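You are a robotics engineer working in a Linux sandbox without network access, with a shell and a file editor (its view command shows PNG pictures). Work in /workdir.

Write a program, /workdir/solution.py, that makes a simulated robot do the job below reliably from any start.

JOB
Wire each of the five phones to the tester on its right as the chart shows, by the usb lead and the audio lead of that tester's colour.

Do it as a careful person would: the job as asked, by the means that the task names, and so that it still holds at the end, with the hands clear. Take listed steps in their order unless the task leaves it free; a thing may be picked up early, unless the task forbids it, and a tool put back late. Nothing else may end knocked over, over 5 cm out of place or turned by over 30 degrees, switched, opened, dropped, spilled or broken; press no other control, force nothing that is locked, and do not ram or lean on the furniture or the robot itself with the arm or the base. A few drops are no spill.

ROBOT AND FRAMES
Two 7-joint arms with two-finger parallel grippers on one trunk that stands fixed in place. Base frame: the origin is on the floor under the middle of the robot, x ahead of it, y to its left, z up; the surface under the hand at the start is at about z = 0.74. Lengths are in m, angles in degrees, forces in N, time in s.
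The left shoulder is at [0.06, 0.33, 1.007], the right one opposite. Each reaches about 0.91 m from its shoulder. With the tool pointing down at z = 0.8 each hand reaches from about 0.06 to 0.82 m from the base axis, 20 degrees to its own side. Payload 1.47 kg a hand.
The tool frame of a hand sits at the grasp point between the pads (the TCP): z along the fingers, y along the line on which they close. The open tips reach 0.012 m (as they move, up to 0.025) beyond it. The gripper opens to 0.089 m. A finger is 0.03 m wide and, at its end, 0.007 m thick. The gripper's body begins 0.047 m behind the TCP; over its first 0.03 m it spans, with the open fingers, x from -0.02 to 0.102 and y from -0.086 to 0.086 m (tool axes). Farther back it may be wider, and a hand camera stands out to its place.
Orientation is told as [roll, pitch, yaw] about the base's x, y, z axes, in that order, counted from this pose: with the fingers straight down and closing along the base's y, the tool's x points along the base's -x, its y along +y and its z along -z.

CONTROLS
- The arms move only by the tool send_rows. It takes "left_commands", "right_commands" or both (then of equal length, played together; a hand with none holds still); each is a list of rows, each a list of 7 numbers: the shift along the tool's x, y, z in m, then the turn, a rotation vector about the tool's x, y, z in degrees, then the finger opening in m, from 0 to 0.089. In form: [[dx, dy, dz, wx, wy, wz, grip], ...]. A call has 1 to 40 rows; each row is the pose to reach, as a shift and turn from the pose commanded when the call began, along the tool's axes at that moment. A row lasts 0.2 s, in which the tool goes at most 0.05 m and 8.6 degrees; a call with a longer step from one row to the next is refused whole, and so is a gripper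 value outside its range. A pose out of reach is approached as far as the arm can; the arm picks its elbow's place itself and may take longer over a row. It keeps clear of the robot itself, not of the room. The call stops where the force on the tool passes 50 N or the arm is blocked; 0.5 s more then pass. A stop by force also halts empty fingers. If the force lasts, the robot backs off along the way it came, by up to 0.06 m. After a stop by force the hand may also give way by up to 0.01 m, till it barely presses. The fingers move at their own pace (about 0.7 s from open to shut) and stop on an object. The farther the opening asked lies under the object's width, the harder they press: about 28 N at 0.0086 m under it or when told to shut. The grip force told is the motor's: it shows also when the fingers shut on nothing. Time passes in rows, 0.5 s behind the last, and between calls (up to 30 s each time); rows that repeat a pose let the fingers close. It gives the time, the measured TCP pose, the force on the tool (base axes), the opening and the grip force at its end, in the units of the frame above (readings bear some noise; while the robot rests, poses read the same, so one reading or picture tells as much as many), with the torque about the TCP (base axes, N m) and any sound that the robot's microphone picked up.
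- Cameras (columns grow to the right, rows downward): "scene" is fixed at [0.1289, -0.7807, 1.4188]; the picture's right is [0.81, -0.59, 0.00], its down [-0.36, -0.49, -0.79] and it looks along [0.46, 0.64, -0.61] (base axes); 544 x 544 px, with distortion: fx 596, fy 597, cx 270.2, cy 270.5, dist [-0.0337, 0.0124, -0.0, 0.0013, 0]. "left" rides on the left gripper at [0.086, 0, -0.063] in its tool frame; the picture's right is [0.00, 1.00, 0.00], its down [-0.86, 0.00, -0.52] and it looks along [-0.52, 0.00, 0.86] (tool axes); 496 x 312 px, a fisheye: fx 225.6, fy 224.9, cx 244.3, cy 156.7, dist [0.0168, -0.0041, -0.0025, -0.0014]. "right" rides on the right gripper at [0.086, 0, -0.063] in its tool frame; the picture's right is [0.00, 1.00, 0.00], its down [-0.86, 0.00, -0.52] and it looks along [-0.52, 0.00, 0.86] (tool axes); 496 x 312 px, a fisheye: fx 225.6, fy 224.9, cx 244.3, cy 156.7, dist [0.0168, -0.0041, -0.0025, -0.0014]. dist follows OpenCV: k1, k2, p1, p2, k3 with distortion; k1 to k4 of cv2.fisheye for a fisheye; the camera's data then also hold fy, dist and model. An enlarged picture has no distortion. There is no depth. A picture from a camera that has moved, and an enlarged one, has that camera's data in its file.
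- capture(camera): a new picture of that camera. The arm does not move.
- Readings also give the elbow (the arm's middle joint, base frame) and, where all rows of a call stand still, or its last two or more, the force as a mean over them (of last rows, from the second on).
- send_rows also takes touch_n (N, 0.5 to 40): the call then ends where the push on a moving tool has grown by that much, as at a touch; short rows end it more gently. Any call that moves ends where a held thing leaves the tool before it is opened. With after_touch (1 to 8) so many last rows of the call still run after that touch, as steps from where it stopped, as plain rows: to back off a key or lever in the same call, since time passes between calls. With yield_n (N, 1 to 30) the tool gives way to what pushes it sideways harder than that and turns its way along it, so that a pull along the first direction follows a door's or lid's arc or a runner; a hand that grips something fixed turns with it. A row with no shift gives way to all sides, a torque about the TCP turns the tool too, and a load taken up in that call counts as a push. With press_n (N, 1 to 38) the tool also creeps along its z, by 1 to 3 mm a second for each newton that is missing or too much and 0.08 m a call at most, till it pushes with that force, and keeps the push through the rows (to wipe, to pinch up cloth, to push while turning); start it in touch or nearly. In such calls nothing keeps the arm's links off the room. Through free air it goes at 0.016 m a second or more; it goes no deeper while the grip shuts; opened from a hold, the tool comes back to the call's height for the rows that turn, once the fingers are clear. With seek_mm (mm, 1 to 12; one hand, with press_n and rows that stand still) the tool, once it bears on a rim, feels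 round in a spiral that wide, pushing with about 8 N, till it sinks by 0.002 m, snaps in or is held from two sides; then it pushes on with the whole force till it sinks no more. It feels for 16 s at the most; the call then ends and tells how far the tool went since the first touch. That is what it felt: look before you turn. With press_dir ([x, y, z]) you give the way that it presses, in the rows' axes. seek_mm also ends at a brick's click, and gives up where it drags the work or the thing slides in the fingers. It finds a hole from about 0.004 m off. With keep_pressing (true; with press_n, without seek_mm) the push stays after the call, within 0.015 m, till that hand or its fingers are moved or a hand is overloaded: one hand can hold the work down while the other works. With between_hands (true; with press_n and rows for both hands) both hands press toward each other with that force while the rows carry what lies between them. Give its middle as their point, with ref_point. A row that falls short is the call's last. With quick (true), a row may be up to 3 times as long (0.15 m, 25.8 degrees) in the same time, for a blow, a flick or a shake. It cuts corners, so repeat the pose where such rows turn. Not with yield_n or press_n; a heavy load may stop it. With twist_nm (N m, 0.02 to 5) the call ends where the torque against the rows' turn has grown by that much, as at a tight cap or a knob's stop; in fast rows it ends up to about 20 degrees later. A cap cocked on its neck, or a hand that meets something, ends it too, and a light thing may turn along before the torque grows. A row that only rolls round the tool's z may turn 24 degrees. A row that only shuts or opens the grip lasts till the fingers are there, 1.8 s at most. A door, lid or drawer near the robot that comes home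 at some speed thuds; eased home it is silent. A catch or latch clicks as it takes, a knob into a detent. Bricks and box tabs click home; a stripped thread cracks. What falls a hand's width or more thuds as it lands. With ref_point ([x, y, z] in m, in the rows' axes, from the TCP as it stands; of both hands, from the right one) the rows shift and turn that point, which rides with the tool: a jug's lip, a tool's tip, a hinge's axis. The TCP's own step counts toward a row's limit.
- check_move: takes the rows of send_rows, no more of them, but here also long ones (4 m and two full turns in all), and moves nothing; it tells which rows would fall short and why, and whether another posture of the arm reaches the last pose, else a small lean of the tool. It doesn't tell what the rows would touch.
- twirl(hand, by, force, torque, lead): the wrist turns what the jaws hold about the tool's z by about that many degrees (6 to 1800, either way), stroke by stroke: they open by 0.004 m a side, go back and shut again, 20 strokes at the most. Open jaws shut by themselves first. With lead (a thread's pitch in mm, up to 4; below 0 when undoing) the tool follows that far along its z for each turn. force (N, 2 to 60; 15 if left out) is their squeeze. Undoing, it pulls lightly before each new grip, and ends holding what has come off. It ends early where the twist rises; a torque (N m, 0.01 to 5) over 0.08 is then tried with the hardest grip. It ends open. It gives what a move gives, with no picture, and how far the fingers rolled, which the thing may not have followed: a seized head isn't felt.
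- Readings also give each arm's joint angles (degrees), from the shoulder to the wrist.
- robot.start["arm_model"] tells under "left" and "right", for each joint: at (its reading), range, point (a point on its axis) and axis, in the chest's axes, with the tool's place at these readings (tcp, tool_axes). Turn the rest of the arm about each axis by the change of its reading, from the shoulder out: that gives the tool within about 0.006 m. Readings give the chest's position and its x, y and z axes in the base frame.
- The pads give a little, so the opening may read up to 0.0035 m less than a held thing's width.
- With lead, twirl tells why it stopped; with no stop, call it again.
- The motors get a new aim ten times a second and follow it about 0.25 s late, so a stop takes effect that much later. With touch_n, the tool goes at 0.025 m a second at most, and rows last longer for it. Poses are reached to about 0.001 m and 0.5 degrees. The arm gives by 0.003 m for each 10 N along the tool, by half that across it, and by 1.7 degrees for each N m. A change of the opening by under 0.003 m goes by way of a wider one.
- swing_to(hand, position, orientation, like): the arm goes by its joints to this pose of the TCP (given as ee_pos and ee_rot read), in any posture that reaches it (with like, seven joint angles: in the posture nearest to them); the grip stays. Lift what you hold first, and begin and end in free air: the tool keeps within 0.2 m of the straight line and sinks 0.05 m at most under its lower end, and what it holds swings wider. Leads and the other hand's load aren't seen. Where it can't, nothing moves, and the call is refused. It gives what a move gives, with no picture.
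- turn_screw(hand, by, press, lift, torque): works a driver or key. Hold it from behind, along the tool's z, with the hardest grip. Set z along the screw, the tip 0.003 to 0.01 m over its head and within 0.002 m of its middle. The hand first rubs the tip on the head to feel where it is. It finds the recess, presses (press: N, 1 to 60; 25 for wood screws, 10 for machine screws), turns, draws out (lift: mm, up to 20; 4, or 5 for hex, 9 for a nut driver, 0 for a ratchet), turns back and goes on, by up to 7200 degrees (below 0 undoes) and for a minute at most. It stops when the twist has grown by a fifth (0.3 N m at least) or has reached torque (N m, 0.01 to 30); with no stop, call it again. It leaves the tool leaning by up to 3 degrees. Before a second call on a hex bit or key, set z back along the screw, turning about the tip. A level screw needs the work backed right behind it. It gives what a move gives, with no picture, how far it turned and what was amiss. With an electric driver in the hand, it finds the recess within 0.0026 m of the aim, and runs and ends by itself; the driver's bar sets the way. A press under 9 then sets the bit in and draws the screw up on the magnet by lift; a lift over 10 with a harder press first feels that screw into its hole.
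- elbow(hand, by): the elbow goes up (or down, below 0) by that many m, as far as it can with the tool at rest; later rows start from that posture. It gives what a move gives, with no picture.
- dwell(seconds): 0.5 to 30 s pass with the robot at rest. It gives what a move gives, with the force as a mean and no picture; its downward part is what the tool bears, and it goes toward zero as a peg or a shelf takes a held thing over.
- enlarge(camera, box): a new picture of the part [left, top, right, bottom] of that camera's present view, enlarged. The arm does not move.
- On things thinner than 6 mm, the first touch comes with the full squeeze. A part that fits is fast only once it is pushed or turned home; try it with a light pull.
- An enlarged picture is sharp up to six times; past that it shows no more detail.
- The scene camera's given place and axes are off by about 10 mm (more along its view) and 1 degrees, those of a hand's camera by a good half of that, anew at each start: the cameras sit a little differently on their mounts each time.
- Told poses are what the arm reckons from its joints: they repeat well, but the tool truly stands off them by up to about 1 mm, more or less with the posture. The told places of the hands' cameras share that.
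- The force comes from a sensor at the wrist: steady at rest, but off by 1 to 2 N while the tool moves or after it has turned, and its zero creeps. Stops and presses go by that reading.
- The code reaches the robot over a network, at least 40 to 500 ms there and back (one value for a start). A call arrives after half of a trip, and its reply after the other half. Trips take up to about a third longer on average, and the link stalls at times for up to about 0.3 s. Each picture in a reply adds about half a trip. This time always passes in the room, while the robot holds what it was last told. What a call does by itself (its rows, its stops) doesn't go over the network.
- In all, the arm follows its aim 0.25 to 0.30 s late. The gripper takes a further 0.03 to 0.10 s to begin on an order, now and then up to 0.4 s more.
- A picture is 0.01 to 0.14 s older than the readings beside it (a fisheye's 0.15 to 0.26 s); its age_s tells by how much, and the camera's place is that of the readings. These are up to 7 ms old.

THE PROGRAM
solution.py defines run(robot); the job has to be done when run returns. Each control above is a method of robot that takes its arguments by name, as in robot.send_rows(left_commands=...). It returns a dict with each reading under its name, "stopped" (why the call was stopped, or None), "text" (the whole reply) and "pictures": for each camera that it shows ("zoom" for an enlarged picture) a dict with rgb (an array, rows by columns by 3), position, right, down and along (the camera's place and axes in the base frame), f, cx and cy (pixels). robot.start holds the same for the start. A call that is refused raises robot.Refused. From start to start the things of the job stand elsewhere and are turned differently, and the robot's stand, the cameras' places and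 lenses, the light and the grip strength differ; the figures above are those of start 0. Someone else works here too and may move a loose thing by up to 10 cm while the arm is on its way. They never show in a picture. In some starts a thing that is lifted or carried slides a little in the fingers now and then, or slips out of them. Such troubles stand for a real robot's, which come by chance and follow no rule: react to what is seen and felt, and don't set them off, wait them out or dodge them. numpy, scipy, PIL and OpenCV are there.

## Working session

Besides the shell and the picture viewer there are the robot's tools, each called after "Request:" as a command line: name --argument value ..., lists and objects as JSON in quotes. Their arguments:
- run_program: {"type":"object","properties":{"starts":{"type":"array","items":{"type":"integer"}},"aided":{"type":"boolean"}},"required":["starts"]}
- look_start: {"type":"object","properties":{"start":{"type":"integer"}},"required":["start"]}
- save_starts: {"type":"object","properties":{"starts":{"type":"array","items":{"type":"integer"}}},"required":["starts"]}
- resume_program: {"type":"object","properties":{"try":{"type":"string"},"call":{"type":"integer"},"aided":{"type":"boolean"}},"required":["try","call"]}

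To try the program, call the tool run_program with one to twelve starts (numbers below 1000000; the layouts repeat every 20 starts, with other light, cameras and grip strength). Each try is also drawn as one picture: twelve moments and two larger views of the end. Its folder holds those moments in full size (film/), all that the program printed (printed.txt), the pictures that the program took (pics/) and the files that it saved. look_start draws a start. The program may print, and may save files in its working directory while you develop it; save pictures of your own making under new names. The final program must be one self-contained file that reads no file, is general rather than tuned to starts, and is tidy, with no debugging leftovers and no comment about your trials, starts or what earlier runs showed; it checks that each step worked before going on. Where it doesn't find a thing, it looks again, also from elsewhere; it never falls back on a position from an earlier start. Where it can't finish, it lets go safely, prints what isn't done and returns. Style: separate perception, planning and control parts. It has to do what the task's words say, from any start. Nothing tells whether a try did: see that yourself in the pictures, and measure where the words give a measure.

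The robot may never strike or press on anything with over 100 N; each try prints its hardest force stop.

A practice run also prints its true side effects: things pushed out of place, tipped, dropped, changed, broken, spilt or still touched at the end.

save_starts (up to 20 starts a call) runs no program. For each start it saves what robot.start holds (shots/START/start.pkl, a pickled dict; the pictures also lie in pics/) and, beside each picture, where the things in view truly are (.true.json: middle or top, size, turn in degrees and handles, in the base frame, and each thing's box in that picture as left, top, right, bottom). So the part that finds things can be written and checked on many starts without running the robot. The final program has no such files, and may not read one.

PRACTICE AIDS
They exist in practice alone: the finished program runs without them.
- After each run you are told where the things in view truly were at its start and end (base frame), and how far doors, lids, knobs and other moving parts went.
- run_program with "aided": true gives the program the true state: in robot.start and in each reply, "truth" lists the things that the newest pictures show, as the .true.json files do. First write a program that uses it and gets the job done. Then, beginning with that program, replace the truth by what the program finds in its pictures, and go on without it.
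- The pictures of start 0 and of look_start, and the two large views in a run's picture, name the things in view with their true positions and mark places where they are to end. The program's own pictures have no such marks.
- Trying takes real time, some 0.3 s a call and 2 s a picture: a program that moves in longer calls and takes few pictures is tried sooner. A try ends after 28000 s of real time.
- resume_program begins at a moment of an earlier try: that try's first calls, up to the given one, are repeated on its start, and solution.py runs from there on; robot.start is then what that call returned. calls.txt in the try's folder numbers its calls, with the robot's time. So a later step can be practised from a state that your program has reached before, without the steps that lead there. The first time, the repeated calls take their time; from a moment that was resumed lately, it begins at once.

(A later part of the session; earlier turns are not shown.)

```bash
cd /workdir; cat src/40_plan.py
```

```text
# ======================================================================================
# Planning: reach
# ======================================================================================

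SHOULDER = np.array([0.06, 0.33, 1.007])
WRIST_HEIGHT = 0.273        # above the finger tips
STEEPEST_LEAN = 15 * DEG    # of fingers that reach for a cable near the robot
WRIST_RANGE = (0.25, 0.694)     # of its distance from the shoulder


def pose_at(place, height, yaw=0.0, pitch=0.0, roll=0.0):
    return np.array([place.real, place.imag, height, roll, pitch, yaw], float)


def leaning(yaw, lean):
    """The pitch and the roll of a hand at that yaw whose fingers lean towards the robot."""
    return {"pitch": lean * np.cos(yaw), "roll": lean * np.sin(yaw)}


def raised(pose, height):
    return np.array([*pose[:2], height, *pose[3:]])


def advanced(pose, distance):
    return np.array([pose[0] + distance, *pose[1:]])


def own_yaw(side, yaw):
    """That yaw, counted within the range through which this hand's wrist can turn."""
    middle = SIDES[side] * 115 * DEG
    return middle + wrap(yaw - middle)


@dataclass
class Arm:
    """What one arm can reach near the table."""
    side: str
    frame: Frame

    @property
    def sign(self):
        return SIDES[self.side]

    def outwards(self, place):
        """How far a place lies out to this arm's own side."""
        return self.sign * self.frame.to_base(above(place, 0))[..., 1]

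    def reaches(self, places, yaw=0.0, pitch=0.0, height=0.0):
        shoulder = under(self.frame.from_base(SHOULDER * [1, self.sign, 1]))
        distances = np.hypot(np.abs(places + WRIST_HEIGHT * np.sin(pitch) * heading(yaw) - shoulder), height)
        return (WRIST_RANGE[0] < distances) & (distances < WRIST_RANGE[1])

    def least_turn(self, place):
        """The wrist turns far to its own side, but to the other only this far, and less the farther out it is."""
        return max(-50 + 92 * self.outwards(place), -45) * DEG

    def lean_at(self, place):
        """The least lean towards the robot at which the hand reaches a place near it, or None."""
        return next((lean for lean in np.linspace(0, STEEPEST_LEAN, 16) if self.reaches(place, 0, lean)), None)

    def flip_for(self, place, yaw):
        """The turn, none or a half, that lets the hand lie along that yaw."""
        return 0.0 if self.sign * wrap(yaw) > self.least_turn(place) else self.sign * np.pi

    def way_to_hold(self, plug, socket):
        """The yaw and the pitch at which the hand can take a plug and bring it home, or None."""
        turned, least = self.sign * own_yaw(self.side, plug.yaw), self.least_turn(plug.middle)
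        if not least - 15 * DEG < turned < 170 * DEG:
            return None
        yaw = self.sign * max(turned, least)
        return next(((yaw, pitch) for pitch in self.pitches_at(socket) if self.reaches(plug.middle, yaw, pitch)), None)

    def pitches_at(self, socket):
        """The pitches at which the hand reaches a socket, the most upright first."""
        return [pitch for pitch in np.arange(0, -13, -1) * DEG if self.reaches(1j * socket.left - GRASP_BACK, 0, pitch)]


# ======================================================================================
# Planning: grasps
# ======================================================================================

GRASP_BACK = 0.018          # from a plug body's front to the middle of the fingers
OVER_CABLES = 0.003         # a height at which the finger tips pass over cables and still get a plug


@dataclass
class Grasp:
    """Where and how far the finger tips go down, along which way the thing lies between them, and how open they are."""
    place: complex
    yaw: float
    opening: float
    height: float = None    # None: till they feel the table
    pitch: float = 0.0
    roll: float = 0.0
    entry: complex = None   # where the fingers come down shut, if they have to push raised cables aside

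    def pose(self, height):
        """The pose in which the lowest corners of the finger tips are at that height."""
        corner = FINGER_HALF_WIDTH * np.sin(abs(self.pitch)) + (self.opening / 2 + FINGER_THICKNESS) * np.sin(abs(self.roll))
        return pose_at(self.place, height + corner, self.yaw, self.pitch, self.roll)


class Room:
    """What is in the way on the table: cables, and solid things such as plugs and the rack."""

    def __init__(self, table, seated, leaving=None):
        """The lead that is leaving does not count."""
        grid = self.grid = table.grid
        thin = (table.strengths > 0.4).astype(np.uint8)
        solids = (grid.places.real > PLATE_FRONT).astype(np.uint8)
        for plug in (plug for colour in COLOURS for plug in table.plugs(colour)):
            own = thin[COLOURS.index(plug.colour)]
            grid.paint(own, plug.outline(2.5 * MM), value=0)
            grid.paint(own, [plug.middle, plug.tail], 9 * MM, value=0)
            if not (leaving and plug in leaving.plugs):
                grid.paint(solids, plug.outline())
                grid.paint(solids, plug.pin_outline())
        for path in leaving.paths if leaving else []:
            grid.paint(thin[COLOURS.index(leaving.colour)], path, 8 * MM, value=0)
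        for socket in seated:
            shape = PLUGS[socket.kind]
            grid.paint(solids, 1j * socket.left + rectangle(-shape.length, 0, shape.width / 2))
            grid.paint(solids, lattice([0, -0.05], [socket.left]), 4 * MM)
        cables = thin.max(axis=0)
        solids |= cv2.morphologyEx(cables, cv2.MORPH_OPEN, disc(grid.cells(4 * MM)))
        self.cables, self.solids = cables, solids

    @cached_property
    def distances(self):
        """From solid things and from cables, in cells."""
        return [cv2.convertScaleAbs(cv2.distanceTransform(1 - mask, cv2.DIST_L2, 3)) for mask in (self.solids, self.cables)]

    def crowding(self, places):
        """The cost of laying a plug on these places (last axis), for want of room round it."""
        from_solids, from_cables = (self.grid.read(cells, places).min(axis=-1) * self.grid.cell for cells in self.distances)
        from_edge = TABLE_HALF_WIDTH - np.abs(places.imag).max(axis=-1)
        return sum(cost * np.square(1 - np.minimum(distance / wanted, 1))
                   for cost, distance, wanted in [(20, from_solids, 0.028), (4, from_cables, 0.016), (20, from_edge, 0.035)])

    def grasp_round(self, outline, place, yaw, margins):
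        """A grasp that leaves margins to the right and left of an outline, and the shares of the
        fingers' way that solid things and cables take up."""
        lefts = ((outline - place) / heading(yaw)).imag
        edges, sides = np.array([lefts.min(), lefts.max()]), np.array([-1, 1])
        opened = edges + sides * margins
        swept = np.linspace(edges + sides * 1.3 * MM, opened + sides * (FINGER_THICKNESS + MM), 7).ravel()
        swept = place + lattice(np.linspace(-FINGER_HALF_WIDTH, FINGER_HALF_WIDTH, 13), swept) * heading(yaw)
        shares = (self.grid.read(mask, swept).mean() for mask in (self.solids, self.cables))
        return Grasp(place + 1j * opened.mean() * heading(yaw), yaw, np.ptp(opened)), *shares

    def entry_for(self, grasp):
        """The nearest place beside the cables that pass through a plug's grasp, or None if there are none."""
        def taken(left, half_width):
            band = lattice(np.arange(-0.013, 0.035, 0.002), left + np.arange(-half_width, half_width, 0.8 * MM))
            return self.grid.read(self.cables, grasp.place + band * heading(grasp.yaw)).mean()

        if not taken(0, grasp.opening / 2 + FINGER_THICKNESS + MM):
            return None
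        left = min(np.arange(-18, 19) * MM, key=lambda left: taken(left, FINGER_THICKNESS + 3 * MM) + abs(left) / 2)
        return grasp.place + 1j * left * heading(grasp.yaw)


def plug_grasp(plug, yaw, room):
    """The cost and the best grasp of a plug's body at that yaw; the grasp is None if there is no room for any."""
    outline = replace(plug, width=max(plug.width, PLUGS[plug.kind].width)).outline()
    best = np.inf, None
    for back, *margins in product([0, 4 * MM], *[[4.5 * MM, 3 * MM, 1.5 * MM]] * 2):
        grasp, solids, cables = room.grasp_round(outline, plug.at(plug.length / 2 - GRASP_BACK - back), yaw, margins)
        cost = (back + 9 * MM - sum(margins)) / 0.012 + (cables > 0) + 8 * cables
        if not solids and cost < best[0]:
            best = cost, replace(grasp, height=OVER_CABLES if cables else None)
    return best


def cable_grasps(path, indices, room):
    """Yields (cost, index, grasp) for grasps at points of a cable's path; their yaws point to its start."""
    for index, skew in product(indices, np.array([0, -15, 15]) * DEG):
        held = path[max(index - 4, 0):index + 5]
        yaw = np.angle(held[0] - held[-1]) + skew
        outline = np.add.outer(held, 2.5j * MM * heading(yaw) * np.array([-1, 1]))
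        grasp, solids, cables = room.grasp_round(outline, path[index], yaw, np.array([2.5 * MM] * 2))
        if not solids:
            yield 2 * abs(skew) + 6 * (cables > 0) + 40 * cables, index, grasp


def is_covered(table, plug):
    """Whether a cable of another colour lies on a plug's body."""
    places = plug.at(lattice(np.linspace(-0.45, 0.45, 12) * plug.length, np.array([-0.15, 0.15]) * plug.width))
    return table.cover(plug.colour, places).max() > 0.5


# ======================================================================================
# Planning: how leads get in each other's way
# ======================================================================================

LOOP_REACH = 0.18           # from the face, of a lead that is plugged in


def intrusion(places, back, front, half_width):
    """From 0 to 1, how far any of the places (last axis) reach into a strip along the first axis."""
    depths = np.minimum(half_width - np.abs(places.imag), np.minimum(places.real - back, front - places.real))
    return np.clip(depths.max(axis=-1) / 0.015, 0, 1)


def covered_places(table, lead):
    """Where cables of other colours lie on a lead."""
    return lead.course[table.cover(lead.colour, lead.course) > 0.5]


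def burden(table, lead, other):
    """1 if the other lead lies on this one, less if it may do so unseen or only touches it, else 0."""
    def touches(places):
        return np.any(np.abs(places[:, None] - other.course) < 5 * MM)

    if other.colour == lead.colour:
        return 0.7 * touches(lead.course)
    return max(touches(covered_places(table, lead)), 0.3 * touches(lead.course))


def sweeping(lead, mouths, other):
    """From 0 to 1, how far the other lead lies where a lead slides to when its plugs go to these mouths."""
    slid = lead.course[lead.course.real > lead.course.real.min() + 0.025]
    passed = np.concatenate([slid, mouths, [mouths.mean() - LOOP_REACH + 0.02]])
    hull = cv2.convexHull(np.float32(above(passed, 0)[:, :2]))
    depth = max(cv2.pointPolygonTest(hull, (place.real, place.imag), True) for place in other.course[::5])
    return np.clip(depth / 0.02 + 0.4, 0, 1)


def covering(lead, mouths, other):
    """The cost of the other lead coming to lie under a lead's loop, once that hangs from these mouths."""
    def share(places):
        half_widths = np.interp(places.real, [-LOOP_REACH, 0], [0.06, np.ptp(mouths.imag) / 2 + 0.026])
        return intrusion(places - mouths.mean(), -LOOP_REACH, 0.05, half_widths)

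    plugs = sum(share(np.array([plug.front, plug.tail])) for plug in other.plugs)
    return 2 * plugs if other.colour == lead.colour else 12 * plugs + 6 * share(other.course)


# ======================================================================================
# Planning: the next step
# ======================================================================================

CARRY_HEIGHT = 0.046        # of the finger tips that carry a plug
DRAG_HEIGHT = 0.012         # of the finger tips that drag a cable
HANG_LENGTH = 0.175         # of a lead that is held by its middle
FLIGHT_HEIGHT = 0.22        # of the finger tips that carry it so
LANDING_LEFTS = (0.05, -0.032)  # of its plugs from its bend, once it is laid down again
LANDING_LENGTH = 0.153      # from the middles of these plugs to the bend
LANDING_PLACES = lattice(np.arange(-0.17, -0.054, 0.005), np.arange(-0.42, 0.421, 0.004))
PARKING_LINES = {-0.215: 0, -0.19: 2}   # for the fronts of plugs that wait behind the loops, with their costs
OVERHANG = 0.04             # beyond the table's edge, up to which a bend sags little enough to be taken
STEPS_PER_LEAD = 14
FAIR_RISK = 6
URGENCY = 20                # of a lead that is plugged in at one end only
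NO_OFFER = np.inf, None


@dataclass
class PlugIn:
    """Take a loose plug to its socket."""
    arm: Arm
    end: End
    refuge: complex = None  # a free place for it, should it not go in

    @property
    def tag(self):
        return self.end.socket, self.arm.side


@dataclass
class Move:
    """Take a lead by its cable or a plug, and lay it down elsewhere."""
    arm: Arm
    end: End
    grasp: Grasp
    width: float            # of what is taken
    piece: np.ndarray       # of the lead round the grasp, by which it is found again
    landing: complex
    way: list               # of the finger tips, as long as the lead may catch on others
    flight: list = ()       # their further way, with the lead hanging free


@dataclass
class Record:
    """What has been tried with one lead."""
    steps: int = 0
    setbacks: Counter = field(default_factory=Counter)  # in plugging in, since it was last moved
    landings: list = field(default_factory=list)
    failed_grasps: list = field(default_factory=list)

    def weariness(self, grasp):
        """The cost of moving the lead yet again, by that grasp."""
        return 1.5 * len(self.landings) + 5 * nearness(grasp.place, self.failed_grasps)


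class Progress:
    """What is done and what was tried."""

    def __init__(self, sockets):
        self.sockets, self.seated, self.records = sockets, set(), defaultdict(Record)

    @property
    def open_sockets(self):
        return [socket for socket in self.sockets if socket not in self.seated]

    def note(self, step, worked):
        record = self.records[step.end.socket.key]
        record.steps += 1
        if isinstance(step, PlugIn) and worked:
            self.seated.add(step.end.socket)
        elif isinstance(step, PlugIn):
            record.setbacks[step.tag] += 1
        elif worked:
            record.landings.append(step.landing)
            record.setbacks.clear()
        else:
            record.failed_grasps.append(step.grasp.place)


def nearness(places, spots, radius=0.012):
    """About 1 for each of the spots that lies at a place, fading with the distance."""
    return sum(np.exp(-np.abs((places - spot) / radius) ** 2) for spot in spots)


def cheapest(offers):
    return min(offers, key=lambda offer: offer[0], default=NO_OFFER)


def remembered(method):
    """Keeps the answers of a planner's method, for as long as that planner lives."""
< truncated lines 331-352 >
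...o[0])[:12]))  #DBG
        step = cheapest(offers)[1]
        if isinstance(step, PlugIn):
            lead = next(lead for lead in self.leads if step.end in lead.ends)
            step.refuge = LANDING_PLACES[np.argmin(self.plug_landings(lead, step.end) + 100 * ~step.arm.reaches(LANDING_PLACES))]
        return step

    def may_try(self, lead):
        return self.records[lead.key].steps < STEPS_PER_LEAD

    def others(self, lead):
        return [other for other in self.leads if other is not lead]

    @remembered
    def room_without(self, lead):
        return Room(self.table, self.progress.seated, lead)

    def mouths_of(self, lead):
        return 1j * np.array([socket.left for socket in self.progress.sockets if socket.key == lead.key])

    def offers(self, lead):
        """Yields the offers for a lead: to plug it in from where it lies, to carry it to its
        station first, or to lay one of its plugs where it is easier to take."""
        mouths, is_loose = self.mouths_of(lead), not lead.half_wired

        def harms(burdened, swept):
            return {other: burdened * burden(self.table, lead, other)
                    + max(swept * sweeping(lead, mouths, other), is_loose * covering(lead, mouths, other))
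                    for other in self.others(lead)}

        direct = cheapest(self.plug_ins(lead))
        yield self.with_way_cleared(direct, harms(10, 6 * is_loose), lead)
        if is_loose:
            yield self.with_way_cleared(cheapest(self.relays(lead, self.landings_at_station(lead))), harms(5, 0), lead)
        if direct[0] > FAIR_RISK:
            yield self.with_way_cleared(cheapest(self.shifts(lead)), harms(10, 6), lead)

    def with_way_cleared(self, offer, harms, *served):
        """Adds to an offer the harm that each other lead does to it, or, if it is less, the cost of
        getting that lead out of the way of those served; that step then comes first."""
        cost, step = offer
        clearings = []
        for other, harm in harms.items():
            clearing = self.clearing(other, *served) if step and harm > 3 and len(served) < 3 else NO_OFFER
            if clearing[0] < harm:
                clearings.append(clearing)
            cost += min(harm, clearing[0])
        if clearings and len(served) == 1:  #DBG
            first = replace(cheapest(clearings)[1]); first.why = '%s(%.0f)<' % (short(step), offer[0]); return cost, first  #DBG
        return cost, cheapest(clearings)[1] or step

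    @remembered
    def clearing(self, lead, *served):
        """The offer to get a lead out of the way of the leads served."""
        if lead.half_wired or not self.may_try(lead):
            return NO_OFFER
        burdens = {other: burden(self.table, lead, other) for other in self.others(lead)}
        ways = [(cheapest(self.relays(lead, self.landings_aside(lead, served))), 5), (self.parking(lead), 8)]
        return cheapest(self.with_way_cleared(offer, {other: weight * share for other, share in burdens.items()}, *served, lead)
                        for offer, weight in ways)

    # ---- Plugging in

    def plug_ins(self, lead):
        """Yields the offers to plug in an end of a lead from where it lies."""
        for end, arm in product(lead.ends, self.arms):
            hold = end.plug and arm.way_to_hold(end.plug, end.socket)
            cost, grasp = plug_grasp(end.plug, hold[0], self.room) if hold else NO_OFFER
            if grasp is None:
                continue
            step = PlugIn(arm, end)
            cost += (8 * is_covered(self.table, end.plug) + 3.5 * self.records[lead.key].setbacks[step.tag] - 6 * hold[1]
                     + 4 * abs(wrap(hold[0] - end.plug.yaw)) + 5 * max(-arm.outwards(1j * end.socket.left), 0))
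            yield cost + sum(self.risk_to_other_end(end, other) for other in lead.ends if other is not end), step

    def risk_to_other_end(self, end, other):
        """The other plug stays where it is and turns away, the more the farther the lead has to go."""
        if other.plug is None:
            return 10
        start, rest = end.plug.middle, other.plug.middle
        way = 1j * end.socket.left - 0.06 - start
        passes_it = ((rest - start) / way).real > 0 and (way.imag > 0) == (rest.imag > start.imag) and abs(way.imag) > 0.02
        travel = (end.socket.left + other.socket.left - start.imag - rest.imag) / 2
        plugs = [plug.middle for colour in COLOURS for plug in self.table.plugs(colour) if plug not in (end.plug, other.plug)]
        return (min(plug_grasp(other.plug, other.plug.yaw, self.room)[0], 9) / 1.5 + 7 * is_covered(self.table, other.plug)
                + 4 * nearness(rest, plugs, 0.03) + 3 * passes_it + min(np.square(travel / 0.045), 7))

    # ---- The costs of laying things down on each of the LANDING_PLACES

    def landings(self, lead, plug_lefts):
        """For plugs at these offsets from each place."""
        bodies = [LANDING_PLACES[:, None] + lattice(np.arange(-0.024, 0.021, 0.004), [left]) for left in plug_lefts]
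        return sum(map(self.room_without(lead).crowding, bodies)) + 3 * nearness(LANDING_PLACES, self.records[lead.key].landings)

    def plug_landings(self, lead, end):
        """For one plug, which should lie before its socket and away from its lead's other plug."""
        others = [plug.middle for plug in lead.plugs if plug is not end.plug]
        return (self.landings(lead, [0]) + np.abs((LANDING_PLACES + 0.08 - 1j * end.socket.left) / 0.09) ** 2
                + 20 * nearness(LANDING_PLACES, others, 0.03))

    def lead_landings(self, lead, cost_on):
        """For a whole lead; cost_on tells the cost of lying on another loose one."""
        return self.landings(lead, LANDING_LEFTS) + sum(
            cost_on(other) * intrusion(other.course[::6] - LANDING_PLACES[:, None], -0.175, 0.035, 0.06)
            for other in self.others(lead))

    def landings_at_station(self, lead):
        """For a lead that is to be plugged in next. Little is gained if it was laid down there before."""
        best = self.mouths_of(lead).mean() - 0.08
        return (self.lead_landings(lead, lambda other: 8) + np.abs((LANDING_PLACES - best) / 0.05) ** 2
                + 10 * nearness(best, self.records[lead.key].landings, 0.12))

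    def landings_aside(self, lead, served):
        """For a lead that has to wait: its bend should be free to take, and no work be left at the stations there."""
        bends = LANDING_PLACES[:, None] - LANDING_LENGTH + lattice([-0.004, 0.004], np.arange(-0.015, 0.016, 0.005))
        home = self.mouths_of(lead).mean()
        costs = (self.lead_landings(lead, lambda other: 20 if other in served else 4) + 5 * self.room_without(lead).crowding(bends)
                 + np.abs(LANDING_PLACES.imag - home.imag) / 0.15)
        costs += 6 * ~np.any([arm.reaches(bends[:, 0]) & arm.reaches(home - 0.1, height=FLIGHT_HEIGHT) for arm in self.arms], axis=0)
        for colour, middle in {other.colour: self.mouths_of(other).mean() for other in self.leads}.items():
            cost = 60 if colour == served[0].colour else 3 * (colour != lead.colour)
            costs += cost * intrusion(LANDING_PLACES[:, None] - middle, -1, 1, 0.14)
        return costs

    # ---- Moving a lead

    def relays(self, lead, landings):
        """Yields the offers to lift a lead by its very middle, which frees it from the others, and to lay
        it down on top of them. Lifted elsewhere, it would kink."""
        end = next(end for end in lead.ends if end.path is not None)
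        middle = (len(end.path) - 1) / 2 if lead.whole else CABLE_LENGTH / 2 / TRACE_STEP
        plugs = np.mean([plug.middle for plug in lead.plugs])
        lift_off = complex(min(plugs.real, -0.2 if covered_places(self.table, lead).size else -0.08), plugs.imag)
        touch_downs, bends = LANDING_PLACES + HANG_LENGTH - LANDING_LENGTH, LANDING_PLACES - LANDING_LENGTH
        indices = [index for index in range(int(middle) - 1, int(middle) + 3) if end.path[index].real > TABLE_FRONT - OVERHANG]
        grasps = list(cable_grasps(end.path, indices, self.room_without(lead)))
        for arm in (arm for arm in self.arms if arm.reaches(lift_off, height=FLIGHT_HEIGHT)):
            in_reach = arm.reaches(touch_downs, height=FLIGHT_HEIGHT) & arm.reaches(bends - 0.005) & (bends.real > TABLE_FRONT + 0.01)
            costs = np.where(in_reach, landings / 2 + 10 * np.maximum(-arm.outwards(bends), 0), np.inf)
            best = costs.argmin()
            for cost, index, grasp in grasps:
                piece = end.path[index - 8:index + 9]
                lean = arm.lean_at(grasp.place)
                yaw = arm.sign * (15 * DEG + (arm.sign * grasp.yaw - 15 * DEG) % np.pi)
                opens_ahead = arm.sign * ((piece.mean() - grasp.place) / heading(yaw)).imag < 0
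                if lean is None or (lean > 7 * DEG and grasp.place.real > TABLE_FRONT) or not opens_ahead:
                    continue
                grasp = replace(grasp, yaw=yaw, **leaning(yaw, lean))
                yield (2 + cost + abs(index - middle) + 3 * (not lead.whole) + 12 * lean + costs[best]
                       + 10 * max(-arm.outwards(grasp.place), 0) + self.records[lead.key].weariness(grasp),
                       Move(arm, end, grasp, 2 * CABLE_RADIUS, piece, LANDING_PLACES[best],
                            *self.relay_way(grasp, lift_off, touch_downs[best], arm.sign * np.pi / 2)))

    @staticmethod
    def relay_way(grasp, lift_off, touch_down, last_yaw):
        """The way up and the flight of a lead held by its middle: it rises and sinks in arcs round its plugs."""
        angles = np.linspace(0, np.pi / 2, 7)
        arc = list(zip(np.cos(angles), np.sin(angles)))
        rise = [pose_at(lift_off + (grasp.place - lift_off) * cos, HANG_LENGTH * sin, grasp.yaw, roll=grasp.roll * cos)
                for cos, sin in arc[1:]]
        descent = [pose_at(touch_down - HANG_LENGTH * sin, max(HANG_LENGTH * cos, DRAG_HEIGHT), last_yaw) for cos, sin in arc]
        return [*rise, raised(rise[-1], FLIGHT_HEIGHT)], [raised(descent[0], FLIGHT_HEIGHT), *descent]

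    @remembered
    def parking(self, lead):
        """The offer to drag a lead backwards by one leg, till its plugs lie beyond the reach of the loops."""
        return cheapest(offer for end in lead.ends for offer in self.drags(lead, end)) if len(lead.plugs) == 2 else NO_OFFER

    def drags(self, lead, end):
        """A lead that is dragged keeps its shape, and swings round behind the fingers as a trailer does."""
        room, pivot = self.room_without(lead), end.path[24]
        bodies = np.array([plug.at(lattice(np.arange(-0.04, 0.021, 0.005), [-0.005, 0.005])) for plug in lead.plugs])
        fronts = np.array([plug.front for plug in lead.plugs])
        goals = lattice(list(PARKING_LINES), np.arange(-0.1, 0.101, 0.01))
        shifts = np.minimum(goals.real - fronts.real.max(), -0.01) + 1j * goals.imag
        swings = wrap(np.angle(-shifts) - np.angle(end.plug.middle - pivot)) * (1 - np.exp(-np.abs(shifts) / 0.11))
        shifts += goals.real - (pivot + shifts[:, None] + np.outer(heading(swings), fronts - pivot)).real.max(axis=1)
        costs = np.square(shifts.imag / 0.06) + 2 * np.abs(swings) + [PARKING_LINES[line] for line in goals.real]
        for share, weight in [(0.5, 0.2), (0.75, 0.3), (1, 0.6)]:
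            moved = pivot + share * shifts[:, None, None] + heading(share * swings)[:, None, None] * (bodies - pivot)
            costs += weight * room.crowding(moved).sum(axis=1)
        costs += room.crowding(moved.mean(axis=1) - 0.08 * heading(end.plug.yaw + swings)[:, None]) / 3
        costs += 100 * (shifts.real > -0.01)
        for (cost, index, grasp), arm in product(cable_grasps(end.path, range(14, 33), self.room), self.arms):
            targets = pivot + shifts + heading(swings) * (grasp.place - pivot)
            fair = costs + 8 * (arm.outwards(targets) < 0) + 100 * ((arm.outwards(targets) < -0.08) | ~arm.reaches(targets, 0, STEEPEST_LEAN))
            best, yaw = fair.argmin(), wrap(grasp.yaw)
            flip = max((arm.flip_for(grasp.place, yaw + swing) for swing in (0, swings[best])), key=abs)
            leans = arm.lean_at(grasp.place), arm.lean_at(targets[best])
            if None in leans or (flip and max(leans) > 8 * DEG):
                continue
            first, last = np.cos(flip) * np.array(leans)
            way = [pose_at(grasp.place, DRAG_HEIGHT, yaw + flip, first), pose_at(targets[best], DRAG_HEIGHT, yaw + flip + swings[best], last)]
            yield (7 + cost + np.square((index - 26) / 8) + 8 * sum(leans) + abs(flip) / 3 + fair[best] + self.records[lead.key].weariness(grasp),
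                   Move(arm, end, replace(grasp, yaw=yaw + flip, pitch=first), 2 * CABLE_RADIUS,
                        end.path[index - 8:index + 9], fronts.mean() + shifts[best], way))

    def shifts(self, lead):
        """Yields the offers to lay one end down so that it points at the rack. It is held by the plug, or
        else by the cable behind it, and then first drawn out backwards."""
        for end in (end for end in lead.ends if end.path is not None):
            landings = self.plug_landings(lead, end) + 4 * (not lead.half_wired)
            for (cost, grasp, width, to_plug, piece), arm in product(self.grasps_near_plug(end), self.arms):
                targets = LANDING_PLACES - to_plug
                costs = landings + np.where(arm.reaches(targets), np.abs(targets - grasp.place) / 0.1, np.inf)
                if not arm.reaches(grasp.place):
                    continue
                best, yaw, flip = costs.argmin(), wrap(grasp.yaw), arm.flip_for(grasp.place, grasp.yaw)
                height, drawn = (CARRY_HEIGHT, 0) if width > 2 * CABLE_RADIUS else (DRAG_HEIGHT, 0.03)
                overturn = arm.sign * 20 * DEG * bool(flip)
                way = [pose_at(grasp.place - drawn * heading(yaw), height, yaw + flip), pose_at(targets[best], height, flip + overturn)]
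                yield (cost + costs[best] / 2 + 2 * self.records[lead.key].weariness(grasp),
                       Move(arm, end, replace(grasp, yaw=yaw + flip), width, piece, LANDING_PLACES[best], way))

    def grasps_near_plug(self, end):
        """Yields the cost, the grasp, the width of what it takes, its distance from the plug and the piece of lead round it."""
        plug, path = end.plug, end.path
        for cost, index, grasp in cable_grasps(path, range(2, 24), self.room):
            yield 7 + cost + 0.25 * index, grasp, 2 * CABLE_RADIUS, 0.02 + index * TRACE_STEP, path[max(index - 8, 0):index + 9]
        cost, grasp = plug_grasp(plug, plug.yaw, self.room) if plug and not is_covered(self.table, plug) else NO_OFFER
        if grasp:
            piece = np.append(np.linspace(plug.middle, plug.tail, 5), path[1:6])
            yield 4 + cost, grasp, PLUGS[plug.kind].width, abs(plug.middle - grasp.place), piece
```

```bash
cd /workdir; sed -n 325,356p src/40_plan.py; cat src/50_control.py
```

```text
def cheapest(offers):
    return min(offers, key=lambda offer: offer[0], default=NO_OFFER)


def remembered(method):
    """Keeps the answers of a planner's method, for as long as that planner lives."""
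    def answer(planner, *arguments):
        if (method, arguments) not in planner.answers:
            planner.answers[method, arguments] = method(planner, *arguments)
        return planner.answers[method, arguments]
    return answer


class Planner:
    """Picks the next step from a look at the table. Each way to get on is an offer (cost, step),
    whose cost stands for the risk that it fails or leaves things worse than they are."""

    def __init__(self, table, progress, arms):
        self.table, self.progress, self.records, self.arms = table, progress, progress.records, arms
        self.leads = [lead for colour in COLOURS for lead in table.leads(colour, progress.sockets, progress.seated) if lead.paths]
        self.room, self.answers = Room(table, progress.seated), {}

    def next_step(self):
        """The most promising step, or None."""
        offers = [(cost - URGENCY * lead.half_wired, step) for lead in self.leads if self.may_try(lead)
                  for cost, step in self.offers(lead) if cost < np.inf]
        log('leads', [(l.key[0][0] + l.key[1][0], [e.plug and (cmm(e.plug.middle), round(e.plug.yaw / DEG)) for e in l.ends]) for l in self.leads if self.records[l.key].steps or not l.whole])  #DBG
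        log('offers', ' '.join('%s:%.1f' % (getattr(o[1], 'why', '') + short(o[1]), o[0]) for o in sorted(offers, key=lambda o: o[0])[:12]))  #DBG
        step = cheapest(offers)[1]
        if isinstance(step, PlugIn):
            lead = next(lead for lead in self.leads if step.end in lead.ends)
            step.refuge = LANDING_PLACES[np.argmin(self.plug_landings(lead, step.end) + 100 * ~step.arm.reaches(LANDING_PLACES))]
# ======================================================================================
# Control: hands
# ======================================================================================

ROW_TIME, ROWS_PER_CALL = 0.2, 40
MAX_STEP, MAX_TURN = 0.045, 8 * DEG
HOVER_HEIGHT = 0.075        # at which the finger tips clear the rack

# Joint angles with the elbow out, which leave the wrist room to turn either way; the second
# set gives the same shape with the shoulder turned round.
POSTURES = [[-75, 48, 112, 110, -36, 95, -135], [105, -48, -68, 110, -36, 95, -135]]
ELBOW_HEIGHTS = (1.16, 1.25)
FOLDED_ELBOW = 155          # degrees, beyond which the hand may meet its own upper arm


class Setback(Exception):
    """A step did not work. The hands let go, and the table is looked at afresh."""


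def tool_frame(pose):
    """The TCP and the tool's axes for a pose (x, y, z, roll, pitch, yaw) of the finger tips."""
    axes = turn(*pose[3:]) @ TOOL_DOWN
    return pose[:3] - FINGER_REACH * axes[:, 2], axes


def along_legs(waypoints, speed, smoothing=2, rest=0):
    """Poses, one for each row, along straight legs; smoothed over some rows, with some at rest after them."""
    waypoints = np.array(waypoints)
    legs = np.diff(waypoints, axis=0)
    turns = np.linalg.norm(legs[:, 3:], axis=1)
    lengths = np.linalg.norm(legs[:, :3], axis=1) + FINGER_REACH * turns
    marks = np.append(0, np.cumsum(np.maximum(lengths / min(speed * ROW_TIME, MAX_STEP), turns / MAX_TURN) + 1e-6))
    count = int(np.ceil(marks[-1]))
    progress = np.arange(2 - smoothing, count + smoothing + rest) / count * marks[-1]
    return np.stack([np.convolve(np.interp(progress, marks, column), np.ones(smoothing) / smoothing, "valid")
                     for column in waypoints.T], axis=1)


class Hand:
    """One arm with its gripper and camera. Poses are those of the middle of the finger tips."""

    def __init__(self, body, side):
        self.body, self.side, self.sign = body, side, SIDES[side]
        self.frame, self.mount_error = Frame(NOMINAL_TABLE_Z * UP), np.zeros(6)
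        self.pose = self.measured_pose()
        self.opening = min(self.width, WIDE_OPEN)
        self.first_sight = body.readings["pictures"][side], self.frame, tool_frame(self.pose)

    def reading(self, name):
        return self.body.readings[f"{self.side}_{name}"]

    @property
    def width(self):
        return self.reading("grip_width")

    def use_frame(self, frame, mount_error):
        self.frame, self.mount_error = frame, mount_error
        self.pose = self.measured_pose()

    def measured_pose(self):
        angles = np.radians(self.reading("ee_rot"))
        angles[2] = own_yaw(self.side, angles[2] - self.frame.yaw)
        return np.append(self.frame.from_base(self.reading("ee_pos")) - FINGER_REACH * turn(*angles) @ UP, angles)

    def is_at(self, pose, slack=1):
        gap = self.measured_pose() - pose
        return np.linalg.norm(gap[:3]) < slack * 3 * MM and np.linalg.norm(wrap(gap[3:])) < slack * 1.5 * DEG

    def rows(self, poses):
        origin, axes = tool_frame(self.pose)
        rows = []
        for tcp, new_axes in map(tool_frame, poses):
            twist = Rotation.from_matrix(axes.T @ new_axes).as_rotvec(degrees=True)
            rows.append([*((tcp - origin) @ axes).tolist(), *twist.tolist(), float(self.opening)])
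        return rows

    def go(self, *waypoints, speed=0.2, smoothing=2, rest=0, **options):
        """Moves through the waypoints; tells whether it got there."""
        return self.body.play({self: along_legs([self.pose, *waypoints], speed, smoothing, rest)}, **options)

    def grip(self, opening, *waypoints, speed=0.12):
        """Sets the fingers, then moves on through the waypoints, if any; gives the opening reached."""
        self.opening = min(opening, WIDE_OPEN)
        path = along_legs([self.pose, *waypoints], speed) if waypoints else [self.pose]
        self.body.play({self: np.array([self.pose, *path])})
        return self.width

    def way_to(self, pose):
        """Waypoints to a pose, led in by a rise clear of the rack if the hand is low."""
        return [raised(self.pose, HOVER_HEIGHT), pose] if self.pose[2] < 0.055 else [pose]

    def catch_up(self, pose):
        """Gets the hand to a pose that it may have fallen short of. Close to the shoulder it first makes
        room by going ahead; elsewhere a lower elbow gives the wrist more room."""
        for attempt in range(3):
            self.pose = self.measured_pose()
            if self.is_at(pose):
                break
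            if attempt and self.reading("joint angles")[3] > FOLDED_ELBOW and self.pose[2] > 0.02:
                self.go(advanced(self.pose, 0.04))
                self.body.call("elbow", hand=self.side, by=0.04)
            elif attempt:
                self.body.call("elbow", hand=self.side, by=-0.03)
            self.go(*self.way_to(pose), rest=2)
        self.pose = self.measured_pose()
        return self.is_at(pose)

    def mend_posture(self):
        """Swings the arm into its working posture if it is in another one. The hand must be high up."""
        angles = self.reading("joint angles")
        if angles[1] > 0 > angles[6] and ELBOW_HEIGHTS[0] < self.reading("elbow")[2] < ELBOW_HEIGHTS[1]:
            return
        for posture in POSTURES:
            try:
                self.body.call("swing_to", hand=self.side, position=list(self.reading("ee_pos")),
                               orientation=list(self.reading("ee_rot")), like=posture)
                break
            except Setback as e:
                log('swing refused', e)  #DBG
                continue
        log('swung', self.side, angles, self.reading("joint angles"), self.reading("elbow"), self.body.readings['time'], self.body.readings['stopped'])  #DBG
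        self.pose = self.measured_pose()

    def view_of(self, picture):
        return View(picture, self.frame, self.mount_error)

    def look(self):
        return self.view_of(self.body.robot.capture(camera=self.side)["pictures"][self.side])

    def look_at(self, points):
        """An enlarged view that holds these points, as far as the camera sees them."""
        tcp, axes = tool_frame(self.measured_pose())
        picture, first_frame, (first_tcp, first_axes) = self.first_sight
        as_at_first = first_tcp + (np.reshape(points, (-1, 3)) - tcp) @ axes @ first_axes.T
        pixels = View(picture, first_frame, self.mount_error).project(as_at_first)
        size = np.array(picture["rgb"].shape[1::-1])
        low = np.clip(pixels.min(axis=0), 0, size - 30)
        high = np.clip(pixels.max(axis=0), low + 30, size)
        box = [int(value) for value in (*low, *high)]
        return self.view_of(self.body.robot.enlarge(camera=self.side, box=box)["pictures"]["zoom"])


class Body:
    """The link to the robot, with its newest readings."""

    def __init__(self, robot):
        self.robot, self.readings = robot, robot.start
        self.pop_heard = False      # as when a plug is pulled out
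        self.hands = {side: Hand(self, side) for side in SIDES}

    def call(self, control, **arguments):
        try:
            self.readings = getattr(self.robot, control)(**arguments)
        except self.robot.Refused as refusal:
            raise Setback(f"a move was refused: {refusal}") from refusal
        self.pop_heard |= self.heard("pop")

    def heard(self, sound):
        return sound in str(self.readings.get("heard"))

    def play(self, paths, **options):
        """Plays paths of poses for one hand or both; tells whether they ran to their ends."""
        length = max(map(len, paths.values()))
        turns_far = any(np.ptp(path[:, 5]) > 160 * DEG for path in paths.values())
        for indices in np.array_split(np.arange(length), np.ceil(length / (20 if turns_far else ROWS_PER_CALL))):
            parts = {hand: path[np.minimum(indices, len(path) - 1)] for hand, path in paths.items()}
            self.call("send_rows", **{f"{hand.side}_commands": hand.rows(part) for hand, part in parts.items()}, **options)
            arrived = not self.readings["stopped"] and all(hand.is_at(part[-1], slack=3) for hand, part in parts.items())
            for hand, part in parts.items():
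                hand.pose = part[-1] if arrived else hand.measured_pose()
                log('   ', hand.side[0], '%.1f' % self.readings['time'], len(part), mm(part[-1]), 'err', mm(hand.measured_pose() - part[-1]), 'F', np.round(hand.reading('contact_force'), 1), 'w %.1f' % (hand.width * 1000), np.round(hand.reading('joint angles')).astype(int), 'e%.2f' % hand.reading('elbow')[2], (self.readings['stopped'] or '')[:110], self.readings.get('heard', ''), '' if arrived or self.readings['stopped'] else 'SHORT ' + self.readings['text'][:300].replace('\n', ' '))  #DBG
            if not arrived:
                return False
        return True

    def travel(self, goals):
        """Takes empty hands through free air to their poses, and lets them come to rest.
        Gives the hands that got there."""
        self.play({hand: along_legs([hand.pose, *hand.way_to(goal)], speed=0.22, rest=2) for hand, goal in goals.items()})
        return [hand for hand, goal in goals.items() if hand.catch_up(goal)]
```

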